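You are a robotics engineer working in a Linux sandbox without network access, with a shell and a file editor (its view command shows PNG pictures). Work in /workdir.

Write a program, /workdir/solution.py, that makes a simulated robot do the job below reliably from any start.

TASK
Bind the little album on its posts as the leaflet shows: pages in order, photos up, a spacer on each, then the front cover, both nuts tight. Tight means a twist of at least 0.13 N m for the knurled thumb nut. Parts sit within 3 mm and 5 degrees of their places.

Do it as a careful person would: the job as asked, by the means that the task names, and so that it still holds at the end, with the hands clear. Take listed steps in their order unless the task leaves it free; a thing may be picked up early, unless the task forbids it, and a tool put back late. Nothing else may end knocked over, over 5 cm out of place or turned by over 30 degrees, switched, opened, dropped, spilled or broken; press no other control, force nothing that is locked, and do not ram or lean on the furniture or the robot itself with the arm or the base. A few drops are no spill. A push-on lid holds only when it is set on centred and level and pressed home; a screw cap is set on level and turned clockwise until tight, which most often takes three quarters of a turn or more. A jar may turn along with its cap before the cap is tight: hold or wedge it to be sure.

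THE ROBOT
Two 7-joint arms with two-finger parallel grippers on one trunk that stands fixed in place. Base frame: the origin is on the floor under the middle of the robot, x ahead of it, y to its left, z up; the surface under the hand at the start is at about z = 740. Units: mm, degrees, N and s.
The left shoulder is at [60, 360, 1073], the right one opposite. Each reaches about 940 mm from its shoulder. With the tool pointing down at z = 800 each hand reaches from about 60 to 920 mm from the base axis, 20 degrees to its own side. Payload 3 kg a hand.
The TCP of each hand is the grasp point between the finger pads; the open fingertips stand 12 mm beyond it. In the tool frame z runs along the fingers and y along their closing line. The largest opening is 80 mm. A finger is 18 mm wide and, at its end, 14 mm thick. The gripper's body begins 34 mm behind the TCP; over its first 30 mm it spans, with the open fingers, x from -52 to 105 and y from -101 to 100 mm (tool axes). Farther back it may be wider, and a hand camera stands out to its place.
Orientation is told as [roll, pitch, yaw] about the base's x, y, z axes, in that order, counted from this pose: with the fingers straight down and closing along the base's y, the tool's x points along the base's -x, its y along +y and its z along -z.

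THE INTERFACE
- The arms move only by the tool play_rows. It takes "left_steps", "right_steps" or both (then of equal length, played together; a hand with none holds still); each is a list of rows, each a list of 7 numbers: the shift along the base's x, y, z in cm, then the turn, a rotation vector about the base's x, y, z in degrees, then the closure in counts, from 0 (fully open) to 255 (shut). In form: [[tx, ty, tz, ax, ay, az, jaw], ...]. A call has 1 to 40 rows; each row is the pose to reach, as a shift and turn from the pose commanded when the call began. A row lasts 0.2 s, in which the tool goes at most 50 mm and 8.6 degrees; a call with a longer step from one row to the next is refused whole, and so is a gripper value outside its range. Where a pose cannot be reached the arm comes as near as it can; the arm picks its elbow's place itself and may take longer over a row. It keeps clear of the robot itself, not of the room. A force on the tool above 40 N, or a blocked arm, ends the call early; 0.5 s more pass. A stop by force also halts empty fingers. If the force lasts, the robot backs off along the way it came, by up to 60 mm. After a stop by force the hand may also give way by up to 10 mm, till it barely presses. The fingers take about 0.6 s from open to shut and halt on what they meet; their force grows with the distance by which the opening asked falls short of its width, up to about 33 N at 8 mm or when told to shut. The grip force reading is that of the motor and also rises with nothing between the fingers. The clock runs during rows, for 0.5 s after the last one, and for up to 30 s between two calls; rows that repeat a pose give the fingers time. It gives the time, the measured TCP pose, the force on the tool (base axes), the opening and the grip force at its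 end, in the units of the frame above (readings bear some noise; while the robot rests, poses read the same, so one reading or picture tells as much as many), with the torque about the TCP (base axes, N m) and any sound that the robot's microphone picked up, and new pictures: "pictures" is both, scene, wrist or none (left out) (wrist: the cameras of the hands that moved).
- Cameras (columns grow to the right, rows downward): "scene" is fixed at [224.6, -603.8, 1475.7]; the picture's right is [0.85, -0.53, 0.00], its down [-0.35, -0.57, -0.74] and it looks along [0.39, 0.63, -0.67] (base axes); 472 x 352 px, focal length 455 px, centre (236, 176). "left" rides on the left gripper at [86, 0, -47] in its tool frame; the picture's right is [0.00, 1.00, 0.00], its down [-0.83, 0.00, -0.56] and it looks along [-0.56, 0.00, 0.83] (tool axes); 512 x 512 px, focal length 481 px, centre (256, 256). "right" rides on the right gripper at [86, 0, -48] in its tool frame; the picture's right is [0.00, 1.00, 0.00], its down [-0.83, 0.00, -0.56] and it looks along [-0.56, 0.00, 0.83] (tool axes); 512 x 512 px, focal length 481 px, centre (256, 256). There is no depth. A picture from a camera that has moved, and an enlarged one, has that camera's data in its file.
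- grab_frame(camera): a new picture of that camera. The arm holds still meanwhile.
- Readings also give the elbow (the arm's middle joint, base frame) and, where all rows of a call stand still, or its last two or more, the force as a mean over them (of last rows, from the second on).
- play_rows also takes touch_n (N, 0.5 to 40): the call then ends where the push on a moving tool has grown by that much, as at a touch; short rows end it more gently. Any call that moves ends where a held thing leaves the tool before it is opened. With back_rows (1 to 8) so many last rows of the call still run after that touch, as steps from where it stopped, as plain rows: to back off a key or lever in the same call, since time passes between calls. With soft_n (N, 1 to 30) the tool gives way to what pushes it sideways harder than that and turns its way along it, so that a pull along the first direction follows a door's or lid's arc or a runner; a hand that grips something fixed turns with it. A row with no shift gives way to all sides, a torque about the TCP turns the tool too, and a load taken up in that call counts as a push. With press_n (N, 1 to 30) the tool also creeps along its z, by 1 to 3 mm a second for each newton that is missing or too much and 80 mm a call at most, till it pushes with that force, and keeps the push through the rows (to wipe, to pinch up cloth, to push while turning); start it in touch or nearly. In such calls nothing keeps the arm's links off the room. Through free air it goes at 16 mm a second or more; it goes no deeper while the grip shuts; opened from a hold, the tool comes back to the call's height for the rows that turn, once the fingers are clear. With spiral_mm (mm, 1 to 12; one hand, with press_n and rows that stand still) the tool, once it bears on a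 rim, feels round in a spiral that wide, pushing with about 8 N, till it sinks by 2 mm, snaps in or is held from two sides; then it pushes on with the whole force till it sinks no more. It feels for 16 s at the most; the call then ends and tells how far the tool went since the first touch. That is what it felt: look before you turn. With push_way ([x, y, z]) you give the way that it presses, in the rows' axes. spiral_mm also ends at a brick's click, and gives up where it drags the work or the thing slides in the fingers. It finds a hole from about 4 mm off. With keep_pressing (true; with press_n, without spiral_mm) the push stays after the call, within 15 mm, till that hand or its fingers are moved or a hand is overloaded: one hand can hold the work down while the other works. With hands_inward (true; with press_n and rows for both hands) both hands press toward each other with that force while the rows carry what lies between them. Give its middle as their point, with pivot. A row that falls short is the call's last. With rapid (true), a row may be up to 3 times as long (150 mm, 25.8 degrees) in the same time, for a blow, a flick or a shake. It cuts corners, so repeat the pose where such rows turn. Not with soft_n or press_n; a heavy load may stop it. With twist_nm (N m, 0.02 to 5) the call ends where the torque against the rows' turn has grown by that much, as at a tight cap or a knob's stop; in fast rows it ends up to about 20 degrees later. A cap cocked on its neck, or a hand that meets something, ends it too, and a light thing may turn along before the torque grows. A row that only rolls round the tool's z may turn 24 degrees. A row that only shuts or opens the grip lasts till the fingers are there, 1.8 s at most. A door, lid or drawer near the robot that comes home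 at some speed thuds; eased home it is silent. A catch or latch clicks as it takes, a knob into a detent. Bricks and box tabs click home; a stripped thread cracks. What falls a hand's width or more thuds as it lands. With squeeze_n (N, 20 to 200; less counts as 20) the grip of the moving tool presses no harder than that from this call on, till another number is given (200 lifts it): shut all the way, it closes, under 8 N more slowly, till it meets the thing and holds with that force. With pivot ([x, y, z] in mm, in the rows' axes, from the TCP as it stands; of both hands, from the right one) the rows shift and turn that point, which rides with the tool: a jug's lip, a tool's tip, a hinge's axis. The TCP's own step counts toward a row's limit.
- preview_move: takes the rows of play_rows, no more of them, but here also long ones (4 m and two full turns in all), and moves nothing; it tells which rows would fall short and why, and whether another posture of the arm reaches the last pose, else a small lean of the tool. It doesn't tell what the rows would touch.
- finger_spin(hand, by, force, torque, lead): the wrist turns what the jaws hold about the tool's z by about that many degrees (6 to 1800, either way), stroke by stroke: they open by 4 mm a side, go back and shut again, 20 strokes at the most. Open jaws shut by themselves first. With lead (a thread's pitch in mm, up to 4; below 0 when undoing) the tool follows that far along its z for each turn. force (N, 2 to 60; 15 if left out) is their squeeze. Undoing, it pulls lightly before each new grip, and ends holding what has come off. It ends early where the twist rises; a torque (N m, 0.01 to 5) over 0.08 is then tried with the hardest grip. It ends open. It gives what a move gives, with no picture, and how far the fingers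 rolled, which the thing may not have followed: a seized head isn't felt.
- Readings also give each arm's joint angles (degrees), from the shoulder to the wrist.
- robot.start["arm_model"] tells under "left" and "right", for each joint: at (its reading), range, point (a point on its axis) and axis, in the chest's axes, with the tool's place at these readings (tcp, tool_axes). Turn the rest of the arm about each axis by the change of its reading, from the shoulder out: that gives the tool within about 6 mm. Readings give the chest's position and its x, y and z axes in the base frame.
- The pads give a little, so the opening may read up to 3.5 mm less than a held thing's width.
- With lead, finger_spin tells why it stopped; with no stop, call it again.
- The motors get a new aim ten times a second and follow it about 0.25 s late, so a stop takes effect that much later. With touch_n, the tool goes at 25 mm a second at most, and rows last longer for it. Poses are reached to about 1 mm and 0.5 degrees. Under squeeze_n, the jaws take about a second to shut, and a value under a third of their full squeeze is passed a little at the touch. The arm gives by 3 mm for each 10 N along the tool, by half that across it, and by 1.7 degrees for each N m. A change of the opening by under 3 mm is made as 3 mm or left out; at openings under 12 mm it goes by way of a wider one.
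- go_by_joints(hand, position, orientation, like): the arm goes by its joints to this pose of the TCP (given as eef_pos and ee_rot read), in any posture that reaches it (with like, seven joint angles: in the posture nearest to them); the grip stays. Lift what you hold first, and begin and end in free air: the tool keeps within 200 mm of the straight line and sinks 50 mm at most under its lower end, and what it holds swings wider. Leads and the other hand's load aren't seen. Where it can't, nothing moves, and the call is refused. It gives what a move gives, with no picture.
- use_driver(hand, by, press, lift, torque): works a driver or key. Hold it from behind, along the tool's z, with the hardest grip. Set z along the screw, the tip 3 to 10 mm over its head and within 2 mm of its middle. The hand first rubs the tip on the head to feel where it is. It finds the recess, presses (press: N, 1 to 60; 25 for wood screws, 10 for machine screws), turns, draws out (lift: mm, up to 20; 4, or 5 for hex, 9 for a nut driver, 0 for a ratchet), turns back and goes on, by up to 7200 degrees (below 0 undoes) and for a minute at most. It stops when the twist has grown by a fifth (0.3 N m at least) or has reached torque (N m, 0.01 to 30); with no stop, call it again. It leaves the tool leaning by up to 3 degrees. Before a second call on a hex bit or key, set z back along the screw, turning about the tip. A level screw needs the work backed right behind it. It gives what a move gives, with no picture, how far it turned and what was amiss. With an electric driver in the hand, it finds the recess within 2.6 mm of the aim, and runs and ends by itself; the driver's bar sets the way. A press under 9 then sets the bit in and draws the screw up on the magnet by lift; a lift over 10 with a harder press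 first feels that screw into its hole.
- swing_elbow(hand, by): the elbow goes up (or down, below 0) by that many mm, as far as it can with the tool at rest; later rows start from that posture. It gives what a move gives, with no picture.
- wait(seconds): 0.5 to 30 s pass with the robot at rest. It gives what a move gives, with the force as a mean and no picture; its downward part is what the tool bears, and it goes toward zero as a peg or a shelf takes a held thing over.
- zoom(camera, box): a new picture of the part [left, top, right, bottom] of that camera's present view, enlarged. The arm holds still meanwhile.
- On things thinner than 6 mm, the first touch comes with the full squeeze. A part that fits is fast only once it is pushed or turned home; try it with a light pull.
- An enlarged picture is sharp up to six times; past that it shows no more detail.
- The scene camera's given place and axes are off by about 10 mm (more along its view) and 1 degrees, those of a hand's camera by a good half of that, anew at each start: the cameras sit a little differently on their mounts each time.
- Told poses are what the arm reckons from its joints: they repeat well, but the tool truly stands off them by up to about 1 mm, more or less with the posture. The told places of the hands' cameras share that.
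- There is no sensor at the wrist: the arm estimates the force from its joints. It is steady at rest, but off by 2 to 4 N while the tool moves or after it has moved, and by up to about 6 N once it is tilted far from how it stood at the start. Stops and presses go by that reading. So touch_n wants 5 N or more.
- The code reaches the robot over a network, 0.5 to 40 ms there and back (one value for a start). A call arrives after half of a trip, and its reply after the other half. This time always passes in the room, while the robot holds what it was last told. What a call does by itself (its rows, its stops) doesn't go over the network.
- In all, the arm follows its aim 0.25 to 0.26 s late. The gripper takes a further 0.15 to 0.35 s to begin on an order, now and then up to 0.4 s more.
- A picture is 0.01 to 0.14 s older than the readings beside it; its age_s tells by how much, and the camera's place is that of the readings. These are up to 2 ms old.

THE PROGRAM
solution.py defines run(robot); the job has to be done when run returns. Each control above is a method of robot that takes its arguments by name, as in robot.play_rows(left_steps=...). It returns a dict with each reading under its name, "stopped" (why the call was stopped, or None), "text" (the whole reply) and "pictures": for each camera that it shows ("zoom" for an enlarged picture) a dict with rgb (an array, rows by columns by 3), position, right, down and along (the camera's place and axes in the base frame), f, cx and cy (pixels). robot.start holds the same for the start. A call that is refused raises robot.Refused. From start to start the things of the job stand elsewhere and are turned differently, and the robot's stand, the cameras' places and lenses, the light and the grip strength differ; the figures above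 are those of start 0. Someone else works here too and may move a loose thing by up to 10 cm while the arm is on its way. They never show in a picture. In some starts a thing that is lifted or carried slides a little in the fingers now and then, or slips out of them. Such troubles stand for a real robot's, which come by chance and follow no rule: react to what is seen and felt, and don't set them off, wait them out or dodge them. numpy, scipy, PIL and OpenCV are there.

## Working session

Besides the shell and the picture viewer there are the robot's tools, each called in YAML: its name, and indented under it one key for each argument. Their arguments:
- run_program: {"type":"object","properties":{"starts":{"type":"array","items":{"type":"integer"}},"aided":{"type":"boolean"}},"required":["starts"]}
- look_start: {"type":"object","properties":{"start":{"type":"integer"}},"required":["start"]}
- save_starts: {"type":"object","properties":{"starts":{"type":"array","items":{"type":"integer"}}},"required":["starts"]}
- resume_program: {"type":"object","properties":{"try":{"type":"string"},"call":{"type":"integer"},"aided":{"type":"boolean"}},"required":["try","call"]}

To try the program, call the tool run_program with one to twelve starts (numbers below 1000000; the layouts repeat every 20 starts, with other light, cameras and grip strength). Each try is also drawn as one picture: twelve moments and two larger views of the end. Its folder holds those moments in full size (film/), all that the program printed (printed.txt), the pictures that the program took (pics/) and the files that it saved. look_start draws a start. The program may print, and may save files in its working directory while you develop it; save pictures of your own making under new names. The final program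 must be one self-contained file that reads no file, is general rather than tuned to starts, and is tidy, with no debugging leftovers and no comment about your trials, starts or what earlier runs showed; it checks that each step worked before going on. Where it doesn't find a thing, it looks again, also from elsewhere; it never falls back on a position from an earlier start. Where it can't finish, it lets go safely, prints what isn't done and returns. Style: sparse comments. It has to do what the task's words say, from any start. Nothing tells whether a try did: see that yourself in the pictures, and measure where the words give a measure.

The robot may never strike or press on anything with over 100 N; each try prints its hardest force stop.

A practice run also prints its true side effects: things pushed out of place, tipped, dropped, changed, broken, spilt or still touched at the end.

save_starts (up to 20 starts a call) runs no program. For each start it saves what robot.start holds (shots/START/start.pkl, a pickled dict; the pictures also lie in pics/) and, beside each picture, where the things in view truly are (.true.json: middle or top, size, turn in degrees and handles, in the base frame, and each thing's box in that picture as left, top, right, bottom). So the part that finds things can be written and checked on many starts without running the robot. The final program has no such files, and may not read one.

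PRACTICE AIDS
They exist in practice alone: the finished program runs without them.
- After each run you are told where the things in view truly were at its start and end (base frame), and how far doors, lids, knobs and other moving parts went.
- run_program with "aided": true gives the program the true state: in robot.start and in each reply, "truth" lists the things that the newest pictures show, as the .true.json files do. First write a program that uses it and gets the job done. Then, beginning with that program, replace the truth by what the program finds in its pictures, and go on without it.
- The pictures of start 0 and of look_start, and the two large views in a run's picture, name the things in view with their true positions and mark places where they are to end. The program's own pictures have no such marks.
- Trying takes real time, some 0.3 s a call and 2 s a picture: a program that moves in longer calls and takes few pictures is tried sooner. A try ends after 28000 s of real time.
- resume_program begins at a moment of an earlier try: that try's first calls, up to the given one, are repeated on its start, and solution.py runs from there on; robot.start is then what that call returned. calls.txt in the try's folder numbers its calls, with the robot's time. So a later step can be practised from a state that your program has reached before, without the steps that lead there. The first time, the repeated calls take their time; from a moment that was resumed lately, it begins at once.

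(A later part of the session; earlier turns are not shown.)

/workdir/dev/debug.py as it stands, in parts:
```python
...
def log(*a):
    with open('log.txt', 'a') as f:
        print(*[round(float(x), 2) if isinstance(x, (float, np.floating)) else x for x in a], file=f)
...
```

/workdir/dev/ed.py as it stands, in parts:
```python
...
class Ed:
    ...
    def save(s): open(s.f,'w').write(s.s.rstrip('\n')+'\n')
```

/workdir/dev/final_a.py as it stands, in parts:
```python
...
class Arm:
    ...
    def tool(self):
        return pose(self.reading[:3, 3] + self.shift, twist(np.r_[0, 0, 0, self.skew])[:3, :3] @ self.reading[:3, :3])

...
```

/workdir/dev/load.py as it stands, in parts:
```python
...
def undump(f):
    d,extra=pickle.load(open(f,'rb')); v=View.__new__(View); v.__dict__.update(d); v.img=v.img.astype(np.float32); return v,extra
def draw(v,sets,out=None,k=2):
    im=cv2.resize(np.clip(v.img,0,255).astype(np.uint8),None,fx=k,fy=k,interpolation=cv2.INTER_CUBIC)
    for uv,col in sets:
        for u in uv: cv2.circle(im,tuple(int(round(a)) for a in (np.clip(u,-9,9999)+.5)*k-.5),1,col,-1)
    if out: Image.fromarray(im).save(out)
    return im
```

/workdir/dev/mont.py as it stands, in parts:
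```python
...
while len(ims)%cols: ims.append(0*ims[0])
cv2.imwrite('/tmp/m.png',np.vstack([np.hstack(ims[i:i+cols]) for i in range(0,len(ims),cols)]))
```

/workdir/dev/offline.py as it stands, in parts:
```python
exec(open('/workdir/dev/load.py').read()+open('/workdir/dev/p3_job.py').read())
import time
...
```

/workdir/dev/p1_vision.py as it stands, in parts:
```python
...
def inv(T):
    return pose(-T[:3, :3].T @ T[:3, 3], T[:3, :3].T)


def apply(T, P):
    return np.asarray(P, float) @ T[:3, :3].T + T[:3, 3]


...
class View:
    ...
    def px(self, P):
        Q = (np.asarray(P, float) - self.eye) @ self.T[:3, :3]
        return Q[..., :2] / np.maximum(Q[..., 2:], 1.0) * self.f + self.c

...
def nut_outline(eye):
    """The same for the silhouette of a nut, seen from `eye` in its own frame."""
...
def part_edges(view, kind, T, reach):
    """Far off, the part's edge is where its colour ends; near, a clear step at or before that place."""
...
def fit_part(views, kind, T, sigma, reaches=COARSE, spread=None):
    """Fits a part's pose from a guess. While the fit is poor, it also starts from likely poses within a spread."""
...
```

run_program:
  starts: [43,44,52,53,54,55,56,57,58,59,61,64]
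  aided: true

```text
start 43: the program ran to its end; ended at 1173 s after 730 calls; force stops 1, the hardest at 40 N; side effects: none; picture: runs/035_start43/film.png
truly, at the start (base frame, mm): red album page middle [545.0, -280.0, 767.0], turned -90.0 degrees; spacer strip middle [605.0, 255.0, 766.0], turned 0.0 degrees; yellow album page middle [435.0, 140.0, 767.0], turned -90.0 degrees; spacer strip middle [605.0, 310.0, 766.0], turned 0.0 degrees; green album page middle [655.0, 140.0, 767.0], turned -90.0 degrees; spacer strip middle [605.0, -395.0, 766.0], turned 0.0 degrees; teal album page middle [435.0, -280.0, 767.0], turned -90.0 degrees; spacer strip middle [605.0, -450.0, 766.0], turned 0.0 degrees; pink album page middle [545.0, 140.0, 767.0], turned -90.0 degrees; spacer strip middle [415.0, -70.0, 766.0], turned -90.0 degrees; front cover middle [655.0, -280.0, 766.0], turned -90.0 degrees; knurled thumb nut middle [469.0, -25.0, 759.0], turned -79.0 degrees; knurled thumb nut middle [480.0, -105.0, 759.0], turned -90.0 degrees; back cover middle [585.0, -70.0, 792.0], turned -90.0 degrees; grey project board middle [545.0, -70.0, 755.0], turned -90.0 degrees
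truly, at the end (base frame, mm): red album page middle [585.0, -70.0, 773.0], turned -90.0 degrees; yellow album page middle [585.0, -70.0, 780.0], turned -90.0 degrees; green album page middle [584.0, -70.0, 787.0], turned -90.0 degrees; teal album page middle [585.0, -70.0, 794.0], turned -90.0 degrees; pink album page middle [584.0, -70.0, 801.0], turned -91.0 degrees; front cover middle [585.0, -70.0, 806.0], turned -90.0 degrees; knurled thumb nut middle [605.0, -20.0, 814.0], turned -147.0 degrees; knurled thumb nut middle [605.0, -120.0, 814.0], turned 163.0 degrees; red twine middle [662.0, 412.0, 745.0]; back cover middle [585.0, -70.0, 792.0], turned -90.0 degrees; grey project board middle [545.0, -70.0, 755.0], turned -90.0 degrees
Trying again: the right arm stopped: stopped in row 10 (right hand): the force on the tool passed its limit at 40 N (the readings are from after th.
Trying again: the nut is not on its post.
The album is bound; the nuts hold against 0.25 and 0.32 N m.

start 44: the program ran to its end; ended at 937 s after 600 calls; force stops 0; side effects: none; picture: runs/035_start44/film.png
truly, at the start (base frame, mm): red album page middle [695.0, -380.0, 767.0], turned -90.0 degrees; spacer strip middle [755.0, 155.0, 766.0], turned 0.0 degrees; yellow album page middle [585.0, 40.0, 767.0], turned -90.0 degrees; spacer strip middle [755.0, 210.0, 766.0], turned 0.0 degrees; green album page middle [805.0, 40.0, 767.0], turned -90.0 degrees; spacer strip middle [755.0, -495.0, 766.0], turned 0.0 degrees; teal album page middle [585.0, -380.0, 767.0], turned -90.0 degrees; spacer strip middle [755.0, -550.0, 766.0], turned 0.0 degrees; pink album page middle [695.0, 40.0, 767.0], turned -90.0 degrees; spacer strip middle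 [565.0, -170.0, 766.0], turned -90.0 degrees; front cover middle [805.0, -380.0, 766.0], turned -90.0 degrees; knurled thumb nut middle [630.0, -135.0, 759.0], turned -90.0 degrees; knurled thumb nut middle [630.0, -205.0, 759.0], turned -90.0 degrees
truly, at the end (base frame, mm): red album page middle [734.0, -170.0, 773.0], turned -90.0 degrees; yellow album page middle [736.0, -171.0, 780.0], turned -90.0 degrees; spacer strip middle [755.0, -170.0, 803.0], turned -90.0 degrees; green album page middle [734.0, -170.0, 787.0], turned -91.0 degrees; teal album page middle [735.0, -170.0, 794.0], turned -90.0 degrees; pink album page middle [735.0, -170.0, 801.0], turned -90.0 degrees; front cover middle [735.0, -170.0, 807.0], turned -90.0 degrees; knurled thumb nut middle [755.0, -220.0, 814.0], turned -106.0 degrees; knurled thumb nut middle [755.0, -120.0, 814.0], turned -141.0 degrees; back cover middle [735.0, -170.0, 792.0], turned -90.0 degrees; grey project board middle [695.0, -170.0, 755.0], turned -90.0 degrees
The album is bound; the nuts hold against 0.17 and 0.23 N m.

start 52: the program ran to its end; ended at 948 s after 597 calls; force stops 0; side effects: none; picture: runs/035_start52/film.png
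truly, at the start (base frame, mm): red album page middle [645.0, -380.0, 767.0], turned -90.0 degrees; spacer strip middle [705.0, 155.0, 766.0], turned 0.0 degrees; yellow album page middle [535.0, 40.0, 767.0], turned -90.0 degrees; spacer strip middle [705.0, 210.0, 766.0], turned 0.0 degrees; green album page middle [755.0, 40.0, 767.0], turned -90.0 degrees; spacer strip middle [705.0, -495.0, 766.0], turned 0.0 degrees; teal album page middle [535.0, -380.0, 767.0], turned -90.0 degrees; spacer strip middle [705.0, -550.0, 766.0], turned 0.0 degrees; pink album page middle [645.0, 40.0, 767.0], turned -90.0 degrees; spacer strip middle [515.0, -170.0, 766.0], turned -90.0 degrees; front cover middle [755.0, -380.0, 766.0], turned -90.0 degrees; knurled thumb nut middle [580.0, -135.0, 759.0], turned -90.0 degrees; knurled thumb nut middle [596.0, -194.0, 759.0], turned 65.0 degrees; grey project board middle [645.0, -170.0, 755.0], turned -90.0 degrees; back cover middle [685.0, -170.0, 792.0], turned -90.0 degrees; red twine middle [762.0, 312.0, 745.0]
truly, at the end (base frame, mm): red album page middle [685.0, -169.0, 773.0], turned -90.0 degrees; yellow album page middle [685.0, -170.0, 780.0], turned -90.0 degrees; spacer strip middle [705.0, -170.0, 803.0], turned -90.0 degrees; green album page middle [685.0, -170.0, 787.0], turned -90.0 degrees; teal album page middle [685.0, -170.0, 794.0], turned -90.0 degrees; pink album page middle [685.0, -170.0, 801.0], turned -90.0 degrees; front cover middle [685.0, -170.0, 806.0], turned -90.0 degrees; knurled thumb nut middle [705.0, -120.0, 814.0], turned -133.0 degrees; knurled thumb nut middle [705.0, -220.0, 814.0], turned 27.0 degrees; back cover middle [685.0, -170.0, 792.0], turned -90.0 degrees; grey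 project board middle [645.0, -170.0, 755.0], turned -90.0 degrees
Trying again: the left arm stopped: stopped in row 15 (left hand): the held thing left the tool; the commanded pose is now the measured one.
The album is bound; the nuts hold against 0.24 and 0.18 N m.

start 53: the program ran to its end; ended at 1112 s after 712 calls; force stops 0; side effects: none; picture: runs/035_start53/film.png
truly, at the start (base frame, mm): red album page middle [595.0, -230.0, 767.0], turned -90.0 degrees; spacer strip middle [655.0, 305.0, 766.0], turned 0.0 degrees; yellow album page middle [485.0, 190.0, 767.0], turned -90.0 degrees; spacer strip middle [655.0, 360.0, 766.0], turned 0.0 degrees; green album page middle [705.0, 190.0, 767.0], turned -90.0 degrees; spacer strip middle [655.0, -345.0, 766.0], turned 0.0 degrees; teal album page middle [485.0, -230.0, 767.0], turned -90.0 degrees; spacer strip middle [655.0, -400.0, 766.0], turned 0.0 degrees; pink album page middle [595.0, 190.0, 767.0], turned -90.0 degrees; spacer strip middle [465.0, -20.0, 766.0], turned -90.0 degrees; front cover middle [705.0, -230.0, 766.0], turned -90.0 degrees; knurled thumb nut middle [530.0, 15.0, 759.0], turned -90.0 degrees; knurled thumb nut middle [527.0, -38.0, 759.0], turned -170.0 degrees; back cover middle [635.0, -20.0, 792.0], turned -90.0 degrees; red twine middle [712.0, 462.0, 745.0]; album leaflet middle [914.0, 32.0, 873.0], turned -100.0 degrees
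truly, at the end (base frame, mm): red album page middle [635.0, -20.0, 773.0], turned -90.0 degrees; yellow album page middle [636.0, -20.0, 780.0], turned -91.0 degrees; green album page middle [636.0, -20.0, 787.0], turned -90.0 degrees; teal album page middle [635.0, -20.0, 794.0], turned -91.0 degrees; spacer strip middle [655.0, -21.0, 789.0], turned 89.0 degrees; pink album page middle [635.0, -20.0, 801.0], turned -91.0 degrees; front cover middle [635.0, -20.0, 807.0], turned -91.0 degrees; knurled thumb nut middle [655.0, 30.0, 814.0], turned -174.0 degrees; knurled thumb nut middle [655.0, -70.0, 814.0], turned 146.0 degrees; back cover middle [635.0, -20.0, 792.0], turned -90.0 degrees; grey project board middle [595.0, -20.0, 755.0], turned -90.0 degrees; red twine middle [712.0, 462.0, 745.0]
Trying again: the left arm stopped: stopped in row 7 (left hand): the held thing left the tool; the commanded pose is now the measured one.
The album is bound; the nuts hold against 0.19 and 0.16 N m.

start 54: the program ran to its end; ended at 1245 s after 791 calls; force stops 0; side effects: none; picture: runs/035_start54/film.png
truly, at the start (base frame, mm): red album page middle [695.0, -180.0, 767.0], turned -90.0 degrees; spacer strip middle [755.0, 355.0, 766.0], turned 0.0 degrees; yellow album page middle [585.0, 240.0, 767.0], turned -90.0 degrees; spacer strip middle [755.0, 410.0, 766.0], turned 0.0 degrees; green album page middle [805.0, 240.0, 767.0], turned -90.0 degrees; spacer strip middle [755.0, -295.0, 766.0], turned 0.0 degrees; teal album page middle [585.0, -180.0, 767.0], turned -90.0 degrees; spacer strip middle [755.0, -350.0, 766.0], turned 0.0 degrees; pink album page middle [695.0, 240.0, 767.0], turned -90.0 degrees; spacer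 strip middle [565.0, 30.0, 766.0], turned -90.0 degrees; front cover middle [805.0, -180.0, 766.0], turned -90.0 degrees; knurled thumb nut middle [630.0, 65.0, 759.0], turned -90.0 degrees; knurled thumb nut middle [644.0, -6.0, 759.0], turned 46.0 degrees; grey project board middle [695.0, 30.0, 755.0], turned -90.0 degrees; back cover middle [735.0, 30.0, 792.0], turned -90.0 degrees
truly, at the end (base frame, mm): red album page middle [734.0, 31.0, 773.0], turned -90.0 degrees; yellow album page middle [734.0, 31.0, 780.0], turned -90.0 degrees; green album page middle [734.0, 31.0, 787.0], turned -90.0 degrees; teal album page middle [735.0, 31.0, 794.0], turned -90.0 degrees; pink album page middle [735.0, 31.0, 801.0], turned -90.0 degrees; front cover middle [735.0, 31.0, 806.0], turned -90.0 degrees; knurled thumb nut middle [755.0, 80.0, 814.0], turned 157.0 degrees; knurled thumb nut middle [755.0, -20.0, 814.0], turned -22.0 degrees; back cover middle [735.0, 30.0, 792.0], turned -90.0 degrees; grey project board middle [695.0, 30.0, 755.0], turned -90.0 degrees
Trying again: the spacer slid in the fingers.
Trying again: the spacer slid in the fingers.
Trying again: the pink page slid in the fingers.
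Trying again: the pink page slid in the fingers.
Trying again: the left arm stopped: stopped in row 6 (left hand): the held thing left the tool; the commanded pose is now the measured one.
The album is bound; the nuts hold against 0.23 and 0.36 N m.

start 55: the program ran to its end; ended at 922 s after 580 calls; force stops 0; side effects: none; picture: runs/035_start55/film.png
truly, at the start (base frame, mm): red album page middle [695.0, -230.0, 767.0], turned -90.0 degrees; spacer strip middle [755.0, 305.0, 766.0], turned 0.0 degrees; yellow album page middle [585.0, 190.0, 767.0], turned -90.0 degrees; spacer strip middle [755.0, 360.0, 766.0], turned 0.0 degrees; green album page middle [805.0, 190.0, 767.0], turned -90.0 degrees; spacer strip middle [755.0, -345.0, 766.0], turned 0.0 degrees; teal album page middle [585.0, -230.0, 767.0], turned -90.0 degrees; spacer strip middle [755.0, -400.0, 766.0], turned 0.0 degrees; pink album page middle [695.0, 190.0, 767.0], turned -90.0 degrees; spacer strip middle [565.0, -20.0, 766.0], turned -90.0 degrees; front cover middle [805.0, -230.0, 766.0], turned -90.0 degrees; knurled thumb nut middle [616.0, -61.0, 759.0], turned 178.0 degrees; back cover middle [735.0, -20.0, 792.0], turned -90.0 degrees; grey project board middle [695.0, -20.0, 755.0], turned -90.0 degrees; red twine middle [812.0, 462.0, 745.0]
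truly, at the end (base frame, mm): red album page middle [734.0, -20.0, 773.0], turned -90.0 degrees; yellow album page middle [735.0, -20.0, 780.0], turned -90.0 degrees; green album page middle [735.0, -19.0, 787.0], turned -90.0 degrees; teal album page middle [734.0, -19.0, 794.0], turned -90.0 degrees; pink album page middle [735.0, -19.0, 801.0], turned -90.0 degrees; front cover middle [734.0, -19.0, 806.0], turned -90.0 degrees; knurled thumb nut middle [755.0, 30.0, 814.0], turned 148.0 degrees; knurled thumb nut middle [755.0, -70.0, 814.0], turned 115.0 degrees; back cover middle [735.0, -20.0, 792.0], turned -90.0 degrees; grey project board middle [695.0, -20.0, 755.0], turned -90.0 degrees
The album is bound; the nuts hold against 0.27 and 0.22 N m.

start 56: the program ran to its end; ended at 905 s after 581 calls; force stops 0; side effects: none; picture: runs/035_start56/film.png
truly, at the start (base frame, mm): red album page middle [545.0, -280.0, 767.0], turned -90.0 degrees; spacer strip middle [605.0, 255.0, 766.0], turned 0.0 degrees; yellow album page middle [435.0, 140.0, 767.0], turned -90.0 degrees; spacer strip middle [605.0, 310.0, 766.0], turned 0.0 degrees; green album page middle [655.0, 140.0, 767.0], turned -90.0 degrees; spacer strip middle [605.0, -395.0, 766.0], turned 0.0 degrees; teal album page middle [435.0, -280.0, 767.0], turned -90.0 degrees; spacer strip middle [605.0, -450.0, 766.0], turned 0.0 degrees; pink album page middle [545.0, 140.0, 767.0], turned -90.0 degrees; spacer strip middle [415.0, -70.0, 766.0], turned -90.0 degrees; front cover middle [655.0, -280.0, 766.0], turned -90.0 degrees; knurled thumb nut middle [461.0, -20.0, 759.0], turned 21.0 degrees; knurled thumb nut middle [480.0, -105.0, 759.0], turned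 -90.0 degrees; back cover middle [585.0, -70.0, 792.0], turned -90.0 degrees; grey project board middle [545.0, -70.0, 755.0], turned -90.0 degrees; red twine middle [662.0, 412.0, 745.0]
truly, at the end (base frame, mm): red album page middle [585.0, -71.0, 773.0], turned -90.0 degrees; spacer strip middle [605.0, -71.0, 796.0], turned -90.0 degrees; yellow album page middle [585.0, -70.0, 780.0], turned -90.0 degrees; spacer strip middle [605.0, -71.0, 803.0], turned -90.0 degrees; green album page middle [585.0, -70.0, 787.0], turned -90.0 degrees; teal album page middle [585.0, -71.0, 794.0], turned -90.0 degrees; pink album page middle [585.0, -70.0, 801.0], turned -90.0 degrees; front cover middle [585.0, -71.0, 806.0], turned -90.0 degrees; knurled thumb nut middle [605.0, -20.0, 814.0], turned -26.0 degrees; knurled thumb nut middle [605.0, -120.0, 814.0], turned -179.0 degrees; red twine middle [662.0, 412.0, 745.0]; back cover middle [585.0, -70.0, 792.0], turned -90.0 degrees; grey project board middle [545.0, -70.0, 755.0], turned -90.0 degrees
The album is bound; the nuts hold against 0.34 and 0.32 N m.

start 57: the program ran to its end; ended at 1202 s after 747 calls; force stops 0; side effects: none; picture: runs/035_start57/film.png
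truly, at the start (base frame, mm): red album page middle [645.0, -230.0, 767.0], turned -90.0 degrees; spacer strip middle [705.0, 305.0, 766.0], turned 0.0 degrees; yellow album page middle [535.0, 190.0, 767.0], turned -90.0 degrees; spacer strip middle [705.0, 360.0, 766.0], turned 0.0 degrees; green album page middle [755.0, 190.0, 767.0], turned -90.0 degrees; spacer strip middle [705.0, -345.0, 766.0], turned 0.0 degrees; teal album page middle [535.0, -230.0, 767.0], turned -90.0 degrees; spacer strip middle [705.0, -400.0, 766.0], turned 0.0 degrees; pink album page middle [645.0, 190.0, 767.0], turned -90.0 degrees; spacer strip middle [515.0, -20.0, 766.0], turned -90.0 degrees; front cover middle [755.0, -230.0, 766.0], turned -90.0 degrees; knurled thumb nut middle [580.0, 15.0, 759.0], turned -90.0 degrees; knurled thumb nut middle [580.0, -55.0, 759.0], turned -90.0 degrees; back cover middle [685.0, -20.0, 792.0], turned -90.0 degrees; grey project board middle [645.0, -20.0, 755.0], turned -90.0 degrees; album leaflet middle [974.0, 70.0, 873.0], turned -100.0 degrees
truly, at the end (base frame, mm): red album page middle [685.0, -20.0, 773.0], turned -90.0 degrees; yellow album page middle [685.0, -20.0, 780.0], turned -91.0 degrees; green album page middle [685.0, -20.0, 787.0], turned -90.0 degrees; teal album page middle [685.0, -21.0, 794.0], turned -91.0 degrees; pink album page middle [684.0, -20.0, 801.0], turned -91.0 degrees; front cover middle [685.0, -21.0, 806.0], turned -91.0 degrees; knurled thumb nut middle [705.0, 29.0, 814.0], turned 114.0 degrees; knurled thumb nut middle [705.0, -71.0, 814.0], turned -149.0 degrees; back cover middle [685.0, -20.0, 792.0], turned -90.0 degrees; grey project board middle [645.0, -20.0, 755.0], turned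 -90.0 degrees
Trying again: the nut is not on its post.
Trying again: the nut is not where it was moved to.
Trying again: the nut does not go on its post.
The album is bound; the nuts hold against 0.33 and 0.32 N m.

start 58: the program ran to its end; ended at 996 s after 690 calls; force stops 0; side effects: none; picture: runs/035_start58/film.png
truly, at the start (base frame, mm): red album page middle [545.0, -280.0, 767.0], turned -90.0 degrees; spacer strip middle [605.0, 255.0, 766.0], turned 0.0 degrees; yellow album page middle [435.0, 140.0, 767.0], turned -90.0 degrees; spacer strip middle [605.0, 310.0, 766.0], turned 0.0 degrees; green album page middle [655.0, 140.0, 767.0], turned -90.0 degrees; spacer strip middle [605.0, -395.0, 766.0], turned 0.0 degrees; teal album page middle [435.0, -280.0, 767.0], turned -90.0 degrees; spacer strip middle [605.0, -450.0, 766.0], turned 0.0 degrees; pink album page middle [545.0, 140.0, 767.0], turned -90.0 degrees; spacer strip middle [415.0, -70.0, 766.0], turned -90.0 degrees; front cover middle [655.0, -280.0, 766.0], turned -90.0 degrees; knurled thumb nut middle [493.0, -19.0, 759.0], turned 51.0 degrees; knurled thumb nut middle [473.0, -120.0, 759.0], turned 19.0 degrees; back cover middle [585.0, -70.0, 792.0], turned -90.0 degrees; grey project board middle [545.0, -70.0, 755.0], turned -90.0 degrees; album leaflet middle [869.0, -124.0, 873.0], turned -84.0 degrees
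truly, at the end (base frame, mm): red album page middle [585.0, -70.0, 773.0], turned -90.0 degrees; yellow album page middle [585.0, -70.0, 780.0], turned -90.0 degrees; spacer strip middle [605.0, -70.0, 803.0], turned -91.0 degrees; green album page middle [585.0, -70.0, 787.0], turned -90.0 degrees; teal album page middle [585.0, -70.0, 794.0], turned -91.0 degrees; pink album page middle [585.0, -70.0, 801.0], turned -91.0 degrees; front cover middle [585.0, -70.0, 807.0], turned -91.0 degrees; knurled thumb nut middle [605.0, -120.0, 814.0], turned 36.0 degrees; knurled thumb nut middle [605.0, -20.0, 814.0], turned -30.0 degrees; red twine middle [662.0, 412.0, 745.0]; back cover middle [585.0, -70.0, 792.0], turned -90.0 degrees; grey project board middle [545.0, -70.0, 755.0], turned -90.0 degrees
The album is bound; the nuts hold against 0.20 and 0.27 N m.

start 59: the program ran to its end; ended at 978 s after 627 calls; force stops 0; side effects: none; picture: runs/035_start59/film.png
truly, at the start (base frame, mm): red album page middle [545.0, -180.0, 767.0], turned -90.0 degrees; spacer strip middle [605.0, 355.0, 766.0], turned 0.0 degrees; yellow album page middle [435.0, 240.0, 767.0], turned -90.0 degrees; spacer strip middle [605.0, 410.0, 766.0], turned 0.0 degrees; green album page middle [655.0, 240.0, 767.0], turned -90.0 degrees; spacer strip middle [605.0, -295.0, 766.0], turned 0.0 degrees; teal album page middle [435.0, -180.0, 767.0], turned -90.0 degrees; spacer strip middle [605.0, -350.0, 766.0], turned 0.0 degrees; pink album page middle [545.0, 240.0, 767.0], turned -90.0 degrees; spacer strip middle [415.0, 30.0, 766.0], turned -90.0 degrees; front cover middle [655.0, -180.0, 766.0], turned -90.0 degrees; knurled thumb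 nut middle [480.0, 65.0, 759.0], turned -90.0 degrees; knurled thumb nut middle [480.0, -5.0, 759.0], turned -90.0 degrees; back cover middle [585.0, 30.0, 792.0], turned -90.0 degrees; grey project board middle [545.0, 30.0, 755.0], turned -90.0 degrees; album leaflet middle [858.0, 1.0, 873.0], turned -100.0 degrees
truly, at the end (base frame, mm): red album page middle [586.0, 30.0, 773.0], turned -90.0 degrees; spacer strip middle [605.0, 29.0, 782.0], turned -90.0 degrees; yellow album page middle [585.0, 30.0, 780.0], turned -91.0 degrees; spacer strip middle [605.0, 29.0, 789.0], turned -90.0 degrees; green album page middle [585.0, 29.0, 787.0], turned -90.0 degrees; spacer strip middle [605.0, 30.0, 796.0], turned 89.0 degrees; teal album page middle [586.0, 30.0, 794.0], turned -90.0 degrees; spacer strip middle [605.0, 29.0, 803.0], turned 90.0 degrees; pink album page middle [586.0, 29.0, 801.0], turned -91.0 degrees; spacer strip middle [606.0, 29.0, 775.0], turned -91.0 degrees; front cover middle [586.0, 30.0, 807.0], turned -91.0 degrees; knurled thumb nut middle [605.0, 80.0, 814.0], turned 169.0 degrees; knurled thumb nut middle [605.0, -20.0, 814.0], turned -153.0 degrees; red twine middle [662.0, 512.0, 745.0]; back cover middle [585.0, 30.0, 792.0], turned -90.0 degrees; grey project board middle [545.0, 30.0, 755.0], turned -90.0 degrees
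The album is bound; the nuts hold against 0.32 and 0.23 N m.

start 61: the program ran to its end; ended at 937 s after 604 calls; force stops 0; side effects: none; picture: runs/035_start61/film.png
truly, at the start (base frame, mm): red album page middle [745.0, -380.0, 767.0], turned -90.0 degrees; spacer strip middle [805.0, 155.0, 766.0], turned 0.0 degrees; yellow album page middle [635.0, 40.0, 767.0], turned -90.0 degrees; spacer strip middle [805.0, 210.0, 766.0], turned 0.0 degrees; green album page middle [855.0, 40.0, 767.0], turned -90.0 degrees; spacer strip middle [805.0, -495.0, 766.0], turned 0.0 degrees; teal album page middle [635.0, -380.0, 767.0], turned -90.0 degrees; spacer strip middle [805.0, -550.0, 766.0], turned 0.0 degrees; pink album page middle [745.0, 40.0, 767.0], turned -90.0 degrees; spacer strip middle [615.0, -170.0, 766.0], turned -90.0 degrees; front cover middle [855.0, -380.0, 766.0], turned -90.0 degrees; knurled thumb nut middle [665.0, -123.0, 759.0], turned 16.0 degrees; red twine middle [862.0, 312.0, 745.0]; back cover middle [785.0, -170.0, 792.0], turned -90.0 degrees; grey project board middle [745.0, -170.0, 755.0], turned -90.0 degrees
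truly, at the end (base frame, mm): red album page middle [786.0, -170.0, 773.0], turned -90.0 degrees; yellow album page middle [785.0, -169.0, 780.0], turned -91.0 degrees; spacer strip middle [805.0, -170.0, 803.0], turned -90.0 degrees; green album page middle [786.0, -170.0, 787.0], turned -90.0 degrees; teal album page middle [786.0, -170.0, 794.0], turned -90.0 degrees; pink album page middle [785.0, -170.0, 801.0], turned -91.0 degrees; front cover middle [785.0, -170.0, 806.0], turned -91.0 degrees; knurled thumb nut middle [805.0, -120.0, 814.0], turned -68.0 degrees; knurled thumb nut middle [805.0, -220.0, 814.0], turned 173.0 degrees; back cover middle [785.0, -169.0, 792.0], turned -90.0 degrees; grey project board middle [745.0, -170.0, 755.0], turned -90.0 degrees
The album is bound; the nuts hold against 0.32 and 0.26 N m.

start 64: the program ran to its end; ended at 1434 s after 1178 calls; force stops 0; side effects: none; picture: runs/035_start64/film.png
truly, at the start (base frame, mm): red album page middle [695.0, -380.0, 767.0], turned -90.0 degrees; spacer strip middle [755.0, 155.0, 766.0], turned 0.0 degrees; yellow album page middle [585.0, 40.0, 767.0], turned -90.0 degrees; spacer strip middle [755.0, 210.0, 766.0], turned 0.0 degrees; green album page middle [805.0, 40.0, 767.0], turned -90.0 degrees; spacer strip middle [755.0, -495.0, 766.0], turned 0.0 degrees; teal album page middle [585.0, -380.0, 767.0], turned -90.0 degrees; spacer strip middle [755.0, -550.0, 766.0], turned 0.0 degrees; pink album page middle [695.0, 40.0, 767.0], turned -90.0 degrees; spacer strip middle [565.0, -170.0, 766.0], turned -90.0 degrees; front cover middle [805.0, -380.0, 766.0], turned -90.0 degrees; knurled thumb nut middle [630.0, -135.0, 759.0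], turned -90.0 degrees; knurled thumb nut middle [630.0, -205.0, 759.0], turned -90.0 degrees; grey project board middle [695.0, -170.0, 755.0], turned -90.0 degrees; back cover middle [735.0, -170.0, 792.0], turned -90.0 degrees
truly, at the end (base frame, mm): red album page middle [735.0, -169.0, 773.0], turned -90.0 degrees; yellow album page middle [735.0, -169.0, 780.0], turned -90.0 degrees; spacer strip middle [754.0, -170.0, 803.0], turned -91.0 degrees; green album page middle [734.0, -169.0, 787.0], turned -90.0 degrees; teal album page middle [735.0, -170.0, 794.0], turned -90.0 degrees; pink album page middle [734.0, -170.0, 801.0], turned -90.0 degrees; front cover middle [735.0, -170.0, 807.0], turned -90.0 degrees; knurled thumb nut middle [755.0, -220.0, 814.0], turned -104.0 degrees; knurled thumb nut middle [755.0, -120.0, 814.0], turned -154.0 degrees; back cover middle [735.0, -169.0, 792.0], turned -90.0 degrees; grey project board middle [695.0, -170.0, 755.0], turned -90.0 degrees
The album is bound; the nuts hold against 0.16 and 0.27 N m.
```

```bash
cd /workdir; for s in 43 57; do echo "=== $s"; awk '/^nut /{p=1} p' runs/035_start$s/log.txt | grep -vE "^    stroke [34]0|^   state|^ +[0-9.-]+ +[0-9.-]+ " | awk '/^    stroke/{n++; last=$0; next} {if(n){print "    ("n" strokes) " last; n=0} print}' | cut -c1-200 | head -75; done
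```

```text
=== 43
nut right  0.69 [ 0.  0. 14.] [ 0.  0. -1.] t 485.3
[82]  loc nut [468.32 -24.13 753.61] 0.0 0.0 0.91
[83]  loc nut [468.93 -24.13 753.66] -0.0 0.0 0.87
[84]  held [ 0.01  0.01  0.23 -0.07  0.11 -0.  ] 0.73 17.0
[85]  held [ 0.    0.02  0.16 -0.06  0.15  0.  ] 0.73 17.0
    try [-0.42  0.25 -0.19] [0. 0. 0.]
    try [-0.02  0.15  0.41] [ 0.21 -0.13  0.09]
  home 1 0.16 [ 11.9  36.8  21.5 105.9 -19.4  40.6  -0.4]
  nut on stopped in row 9 (right hand): the force on the tool changed 4.29 [-1.3  0.1  1.8]
  strokes right 75 [-0.87 -0.5   0.  ] [ 0.  0. -1.]
[86]  nut at [-49.64  19.39  47.8 ] 1.0
    (10 strokes)     stroke 75 16.1 [-1.6  1.   0.6] 35.1 567.5
[87]  nut at [-49.66  19.42  44.77] 0.97
    (8 strokes)     stroke 75 16.8 [ 0.  -0.1 -0.4] 35.0 614.8
[88]  nut at [-49.62  19.94  42.86] 0.96
    (3 strokes)     stroke 75 16.8 [-1.3 -0.1 -0.3] 35.1 635.6
  twist 0.21 0.04 5
nut right  0.75 [ 0.  0. 14.] [ 0.  0. -1.] t 676.3
[89]  loc nut [ 479.29 -104.04  753.61] 0.0 0.0 0.91
[90]  loc nut [ 479.96 -104.08  753.66] -0.0 0.0 0.82
[91]  held [-9.94 -4.26  8.35 -2.4  -1.16 -0.  ] 0.89 16.1
TROUBLE the right arm stopped: stopped in row 10 (right hand): the force on the tool passed its limit at 40 N (the readings are from after th
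  at [ 556.72 -108.45  835.07] 16.1 687.9 stopped in row 10 (right hand): the force on the tool passed its limit at 40 N (the readings are from after the stop); the commanded pose is now the measured 
[92]   truth knurled thumb nut [605.0, -19.0, 814.0] -128.0 0
   truth knurled thumb nut [557.0, -109.0, 825.0] -82.0 4
nut right  0.75 [ 0.  0. 14.] [ 0.  0. -1.] t 700.4
[93]  loc nut [ 484.71 -105.75  753.73] 0.0 0.0 0.91
nut right  0.75 [ 0.  0. 14.] [ 0.  0. -1.] t 702.0
[94]  loc nut [ 484.57 -105.52  753.73] 0.0 0.0 0.97
[95]  loc nut [ 485.03 -105.64  753.78] -0.0 0.0 0.8
[96]  held [-7.99 -3.33  7.08 -4.54 -0.25 -0.02] 0.88 16.1
[97]  held [ 0.07  0.06  0.37 -0.45 -1.62 -0.  ] 0.94 16.1
    try [0.89 0.6  3.63] [0. 0. 0.]
    try [0.59 0.3  2.83] [-0.43 -0.31 -1.81]
    try [ 0.23 -0.1   2.38] [-0.72 -0.48 -3.22]
  home 2 0.25 [ -1.6  33.9  25.7 113.1 -15.   39.3 -12.1]
  nut on stopped in row 6 (right hand): the force on the tool changed -2.96 [0.  2.1 2.3]
[98]  held [-0.01  0.61  2.84  0.35  1.81 -0.  ] 0.71 16.1
    try [-0.38 -0.39  3.98] [0. 0. 0.]
    try [-0.38 -0.19  3.78] [ 0.2   0.18 -1.98]
    try [0.33 0.31 3.27] [ 0.41  0.26 -3.85]
    try [0.81 0.36 3.03] [ 0.26  0.1  -5.48]
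    try [1.   0.86 2.34] [-0.15 -0.07 -7.01]
    try [0.81 0.87 0.91] [-0.65 -0.48 -8.18]
    try [0.53 0.55 0.42] [-1.06 -0.91 -8.66]
    try [0.83 0.55 0.02] [-1.31 -1.18 -8.88]
    try [0.5  0.24 0.18] [-1.72 -1.45 -8.91]
    try [0.3  0.14 0.37] [-1.97 -1.57 -8.98]
  home 9 0.33 [ -1.1  33.8  24.9 114.3 -15.6  36.5 -12.2]
  nut on stopped in row 4 (right hand): the force on the tool changed -1.28 [0.3 0.7 2.1]
  groped [-6.71 -6.14  0.65] [-3.2 -1.5 13.8] : 16.1
right_grip_force: 35.0
right_joint angles: [0.2, 35.1, 24.0, 112.4, -15.5, 36.7, -12.1]
right_elbow: [303.1, -326.0, 1288.1]
right joints allow a turn about the tool's z of: [170.0, -220.0]
the right tool went since the first touch: [5.5, 5.3, -1.5]
chest position: [-0.0, 0.1, 1072.9]
chest axes: [[1.0, 0.0, 0.0002], [0.0, 1.0, 0.0], [-0.0002, 0.0, 1.0]]
stops so far: 1, the hardest at 40 N
[99]  held [ 3.37 -5.46 -5.96 -0.88 -1.31  0.  ] 0.38 16.1
    try [0.03 0.09 0.53] [0. 0. 0.]
  home 0 0.1 [ -1.   33.   25.3 114.3 -14.   38.5 -12.9]
  nut on stopped in row 4 (right hand): the force on the tool changed -3.23 [-1.4  2.   0.8]
  groped [-3.75  0.83  4.04] [0.  2.3 1. ] 9.1, 1292.1]
right joints allow a turn about the tool's z of: [170.0, -220.0]
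the right tool went since the first touch: [4.0, -0.8, -7.1]
chest position: [0.2, 0.1, 1072.9]
chest axes: [[1.0, 0.0, 0.0], [0.0, 1.0, 0.0], [0.0, 0.0, 1.0]]
stops so far: 1, the hardest at 40 N
stopped in row 3 (right hand): it sank and bears again, or is held from two sides; the commanded pose is now the measured one
  strokes right 75 [-0.87 -0.5   0.  ] [ 0.  0. -1.]
[100]  nut at [49.48 20.31 47.09] 0.12
[101]  nut at [40.01 17.75 48.37] 0.21
TROUBLE the nut is not on its post
  at [ 603.77 -119.1   859.2 ] 30.0 778.1 None
=== 57
nut left  0.73 [ 0.  0. 14.] [ 0.  0. -1.] t 477.0
[81]  loc nut [579.68  15.6  753.77] 0.0 0.0 0.9
[82]  loc nut [580.05  15.58 753.8 ] -0.0 0.0 0.96
[83]  held [-0.09 -0.13  0.15  0.26 -0.49  0.  ] 1.0 16.3
[84]  held [ 0.01  0.02  0.    0.17 -0.07  0.  ] 1.0 16.3
    try [ 0.34 -0.19 -0.36] [0. 0. 0.]
    try [0.66 0.06 0.13] [-0.14  0.12  0.18]
    try [ 0.34 -0.19  0.14] [-0.48  0.05  0.11]
    try [ 0.12 -0.21  0.24] [-0.63  0.17  0.04]
  home 3 0.24 [ 18.3  48.8  11.3  81.3 -10.3  51.6 -12.2]
  nut on stopped in row 9 (left hand): the force on the tool changed  4.46 [-1.3  1.7  1.8]
  strokes left 75 [-0.87  0.5   0.  ] [ 0.  0. -1.]
[85]  nut at [-49.95  20.42  47.82] 0.91
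    (10 strokes)     stroke 75 16.0 [-1.3 -1.7  0.4] 42.0 566.8
[86]  nut at [-50.01  20.54  44.69] 0.96
    (7 strokes)     stroke 75 16.2 [-1.4 -0.3  0.9] 41.9 608.6
[87]  nut at [-49.96  20.6   43.02] 0.91
    (3 strokes)     stroke 75 16.2 [-0.2  0.9 -0.6] 42.0 628.5
  twist 0.35 0.03 5
nut right  0.75 [ 0.  0. 14.] [ 0.  0. -1.] t 669.1
[88]  loc nut [580.52 -54.15 753.67] 0.0 0.0 0.92
[89]  loc nut [581.22 -54.   753.75] -0.0 0.01 0.74
[90]  held [ 0.02  0.01  0.32 -0.    0.05  0.  ] 0.6 16.3
[91]  held [ 5.97  0.2  -4.29 -2.75  0.3   0.  ] 0.73 16.3
    try [ 0.36  0.46 -0.61] [0. 0. 0.]
    try [ 0.16  0.06 -0.11] [-0.19 -0.24  0.3 ]
  home 1 0.17 [  8.8  45.   17.9  89.3 -13.3  48.1 -14.1]
  nut on stopped in row 10 (right hand): the force on the tool change 5.11 [-0.9  0.8  2.4]
  strokes right 75 [-0.87 -0.5   0.  ] [ 0.  0. -1.]
[92]  nut at [51.33 17.78 49.25] 0.04
[93]  nut at [57.04 13.14 46.77] 0.28
TROUBLE the nut is not on its post
  at [704.24 -70.15 859.54] 30.2 702.7 None
[94]   truth knurled thumb nut [705.0, 30.0, 814.0] 134.0 0
   truth knurled thumb nut [698.0, -77.0, 818.0] -59.0 41
[95][96][97]  found nut [699.56 -73.79 814.25] 26.34 34.27 1.57
   true knurled thumb nut [698.0, -77.0, 818.0] -59.0 41
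nut None  25 t 715.1
shove nut right 309.17 907 [726.   -62.7  838.55] [ 627.42 -111.51  838.55] 30.0
  shoved [ 627.43 -111.85  838.61] None
[98][99][100][101]   true knurled thumb nut [694.0, -79.0, 814.0] -70.0 0
TROUBLE the nut is not where it was moved to
  at [ 660.56 -159.16  985.16] 79.8 759.6 None
[102]   truth knurled thumb nut [705.0, 30.0, 814.0] 134.0 0
   truth knurled thumb nut [694.0, -79.0, 814.0] -70.0 0
[103][104][105][106]   true knurled thumb nut [694.0, -79.0, 814.0] -70.0 0
[107][108][109]parts [('nut', 631, -108, 814)]
[110][111][112]  found nut [693.81 -79.25 809.87] 0.0 0.0 1.73
   true knurled thumb nut [694.0, -79.0, 814.0] -70.0 0
nut right  0.74 [ 0.  0. 14.] [ 0.  0. -1.] t 814.0
[113]  loc nut [693.79 -78.72 809.87] 0.0 0.0 0.74
[114]  loc nut [693.42 -78.86 809.89] -0.0 0.0 0.97
[115]  held [-7.26 -4.17  6.3  -3.05 -1.11 -0.04] 0.88 16.6
[116]  held [-0.04  0.27  0.22  0.53 -1.54 -0.  ] 0.93 16.6
    try [0.57 0.68 3.84] [0. 0. 0.]
    try [0.98 0.3  2.07] [-0.25 -0.35 -1.94]
    try [0.27 0.61 1.97] [-0.74 -0.5  -2.98]
    try [0.43 0.5  2.11] [-0.89 -0.79 -3.97]
    try [0.37 0.22 1.86] [-1.13 -1.04 -5.02]
    try [0.57 0.42 1.46] [-1.32 -1.14 -5.96]
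    try [0.29 0.13 1.65] [-1.6  -1.34 -6.7 ]
  home 6 0.31 [  1.3  52.7  30.2  81.4 -26.2  55.8 -22.4]
  nut on stopped in row 7 (right hand): the force on the tool changed -1.03 [-0.1  1.6  3.5]
[117]  held [ 1.82  0.38  3.17 -1.63  1.51  0.02] 0.47 16.0
    try [1.29 1.16 2.54] [0. 0. 0.]
    try [1.09 1.06 2.74] [-0.64 -0.58 -1.28]
    try [ 0.26 -1.01  3.53] [-1.17 -1.12 -2.65]
    try [0.78 0.06 3.16] [-1.32 -0.61 -4.43]
    try [1.2  1.27 2.43] [-1.7  -0.64 -6.  ]
    try [0.86 1.6  2.22] [-2.3  -1.28 -7.23]
    try [0.57 1.6  2.32] [-2.74 -2.07 -8.34]
    try [0.47 1.67 2.24] [-3.03 -2.86 -9.51]
    try [0.58 1.18 2.23] [ -3.28  -3.71 -10.63]
    try [0.68 0.95 2.17] [ -3.57  -4.3  -11.75]
    try [0.78 0.87 1.75] [ -3.92  -4.79 -12.82]
```

```bash
cd /workdir; python3 - <<'EOF'
import re,glob,numpy as np
np.set_printoptions(precision=2,suppress=True,linewidth=200)
for f in sorted(glob.glob('runs/035*/log.txt')):
    s=open(f).read()
    g=re.findall(r'stroke 75 [\d.]+ \[[^\]]*\] ([\d.]+)',s) or re.findall(r'stroke \d+ [\d.]+ \[[^\]]*\] ([\d.]+)',s)
    print(f.split('/')[1][4:],'grip',np.median(np.array(g,float)),' | '.join(b.split('[')[0]+' '.join(re.findall(r'twist ([\d.-]+)',b)) for b in s.split('  strokes ')[1:]), 'over', re.findall(r'over \[[^\]]*\] [\d.]+',s))
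EOF
grep -h "  home" runs/035*/log.txt | sed 's/.*home//' | awk '{n[$1]++; m[int($2*10)/10]++} END{for(k in n) printf "iter %02d %d\n",k,n[k]; for(k in m) print "final miss",k,m[k]}' | sort | tr '\n' ';'
```

```text
start43 grip 35.0 right 75 0.21 | right 75  | right 75 0.32 | right 75 0.25 over ['over [ 1.95  0.27  0.01 -0.7   0.13  0.14] 0.67']
start44 grip 26.0 right 75 0.22 | right 75 0.23 | right 75 0.17 over ['over [-0.9  -0.04  0.33 -0.19  0.01 -0.24] 0.65']
start52 grip 37.0 right 75 0.3 | right 75 0.18 | right 75 0.24 over ['over [-0.21 -1.25 -0.07  0.47 -0.03 -0.07] 0.65']
start53 grip 25.0 right 75 0.12 0.2 | right 75 0.16 | right 75 0.19 over ['over [ 2.16 -1.38 -0.14  0.33 -0.   -0.44] 0.71']
start54 grip 37.0 left 75 0.24 | right 75 0.36 | left 75 0.23 over ['over [-0.64 -0.03 -0.12 -0.58 -0.14 -0.06] 0.7']
start55 grip 32.0 left 75 0.24 | right 75 0.22 | left 75 0.27 over ['over [-1.32 -0.04 -0.15  0.36 -0.03 -0.  ] 0.62']
start56 grip 41.1 right 75 0.3 | right 75 0.32 | right 75 0.34 over ['over [-0.52 -0.1  -0.17 -0.08  0.03 -0.05] 0.67']
start57 grip 42.0 left 75 0.35 | right 75  | right 75 0.32 | right 75 0.33 over ['over [ 1.23  0.64  0.07 -0.66  0.04 -0.54] 0.71']
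start58 grip 23.9 right 75 0.27 | right 75 0.27 | right 75 0.13 0.2 0.2 over ['over [ 1.05 -0.41  0.38  0.85  0.04 -0.54] 0.59']
start59 grip 33.0 left 75 0.25 | right 75 0.23 | right 75 0.32 over ['over [ 1.31  1.04 -0.03  0.    0.03  0.04] 0.64']
start61 grip 38.0 right 75 0.3 | right 75 0.26 | right 75 0.32 over ['over [ 0.36  1.13  0.46  0.25 -0.07 -0.15] 0.63']
start64 grip 24.0 right 75 0.13 0.11 0.11 0.16 0.12 0.11 0.12 0.12 | right 75 0.27 | right 75 0.11 0.09 0.14 0.16 0.14 0.16 over ['over [ 1.49 -0.01  0.2  -0.27 -0.13 -0.17] 0.71']
final miss 0 3;final miss 0.1 32;final miss 0.2 40;final miss 0.3 45;final miss 0.4 45;final miss 0.5 4;final miss 1.3 1;iter 00 59;iter 01 50;iter 02 27;iter 03 26;iter 04 3;iter 05 2;iter 06 1;iter 09 1;iter 11 1;
```

```bash
cd /workdir; cat dev/load.py; cat > /tmp/v1.py <<'EOF'
exec(open('/workdir/dev/load.py').read())
ims=[]
for f in sys.argv[1:]:
    v,ex=undump(f); H=ex['H']; T=v.tool@H
    sigma, reaches, spread = np.array([0.6, 0.6, 2, 3, 3, 0.1]), (4, 2.5, 1.5, 1.0), (8, 8, 6, 0, 0, 0)
    still = fit_part([v], 'nut', T, sigma, reaches); slid=fit_part([v], 'nut', T, sigma + [5, 0, 0, 0, 0, 0], reaches, spread)
    print(f[-30:],'H',H[:3,3],'still',(inv(v.tool)@still[0])[:3,3],round(still[1],2),'slid',(inv(v.tool)@slid[0])[:3,3],round(slid[1],2))
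    sets=[(v.px(apply(X,nut_outline(apply(inv(X),v.eye))[0])),c) for X,c in ((T,(0,255,0)),(slid[0],(255,0,0)))]+[(part_edges(v,'nut',still[0],1).uv,(255,255,255))]
    im=draw(v,sets,k=3)[-450:,400:1140].copy(); cv2.putText(im,f[-26:],(4,20),0,.7,(255,255,0)); ims.append(im)
while len(ims)%2: ims.append(0*ims[0])
Image.fromarray(np.vstack([np.hstack(ims[i:i+2]) for i in range(0,len(ims),2)])).save('/tmp/m.png')
EOF
python3 /tmp/v1.py runs/035_start43/v08[4]_* runs/035_start43/v09[16]_* runs/035_start57/v09[01]_* runs/035_start57/v115_*
```

```text
import sys, json, glob, pickle, os
from PIL import Image
exec(open('/workdir/dev/p1_vision.py').read()+open('/workdir/dev/p2_arm.py').read())
np.set_printoptions(precision=2,suppress=True,linewidth=200)
def log(*a): print(*[round(float(x), 3) if isinstance(x, (float, np.floating)) else x for x in a])
def pic(f):
    d=json.load(open(f[:-4]+'.json')); d['rgb']=np.array(Image.open(f).convert('RGB')); return d
def undump(f):
    d,extra=pickle.load(open(f,'rb')); v=View.__new__(View); v.__dict__.update(d); v.img=v.img.astype(np.float32); return v,extra
def draw(v,sets,out=None,k=2):
    im=cv2.resize(np.clip(v.img,0,255).astype(np.uint8),None,fx=k,fy=k,interpolation=cv2.INTER_CUBIC)
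    for uv,col in sets:
        for u in uv: cv2.circle(im,tuple(int(round(a)) for a in (np.clip(u,-9,9999)+.5)*k-.5),1,col,-1)
    if out: Image.fromarray(im).save(out)
    return im
/035_start43/v084_held_nut.pkl H [-0.38  0.24 13.88] still [-0.4   0.25 13.65] 0.73 slid [-0.48  0.24 13.71] 0.73
/035_start43/v091_held_nut.pkl H [-0.33  0.35 14.16] still [-0.35  0.32 13.87] 0.67 slid [10.39 -1.26  5.83] 0.89
/035_start43/v096_held_nut.pkl H [ 0.28 -0.29 14.12] still [ 0.25 -0.05 13.33] 0.6 slid [ 8.87 -1.48  7.07] 0.88
/035_start57/v090_held_nut.pkl H [ 0.29 -0.04 12.89] still [ 0.27 -0.04 12.57] 0.6 slid [-5.17 -1.72 16.64] 0.67
/035_start57/v091_held_nut.pkl H [ 0.27 -0.04 12.57] still [ 0.27 -0.03 12.52] 0.6 slid [-5.55 -1.4  16.86] 0.73
/035_start57/v115_held_nut.pkl H [ 0.26  0.14 14.27] still [ 0.24  0.17 14.11] 0.67 slid [8.66 0.2  7.89] 0.88
```

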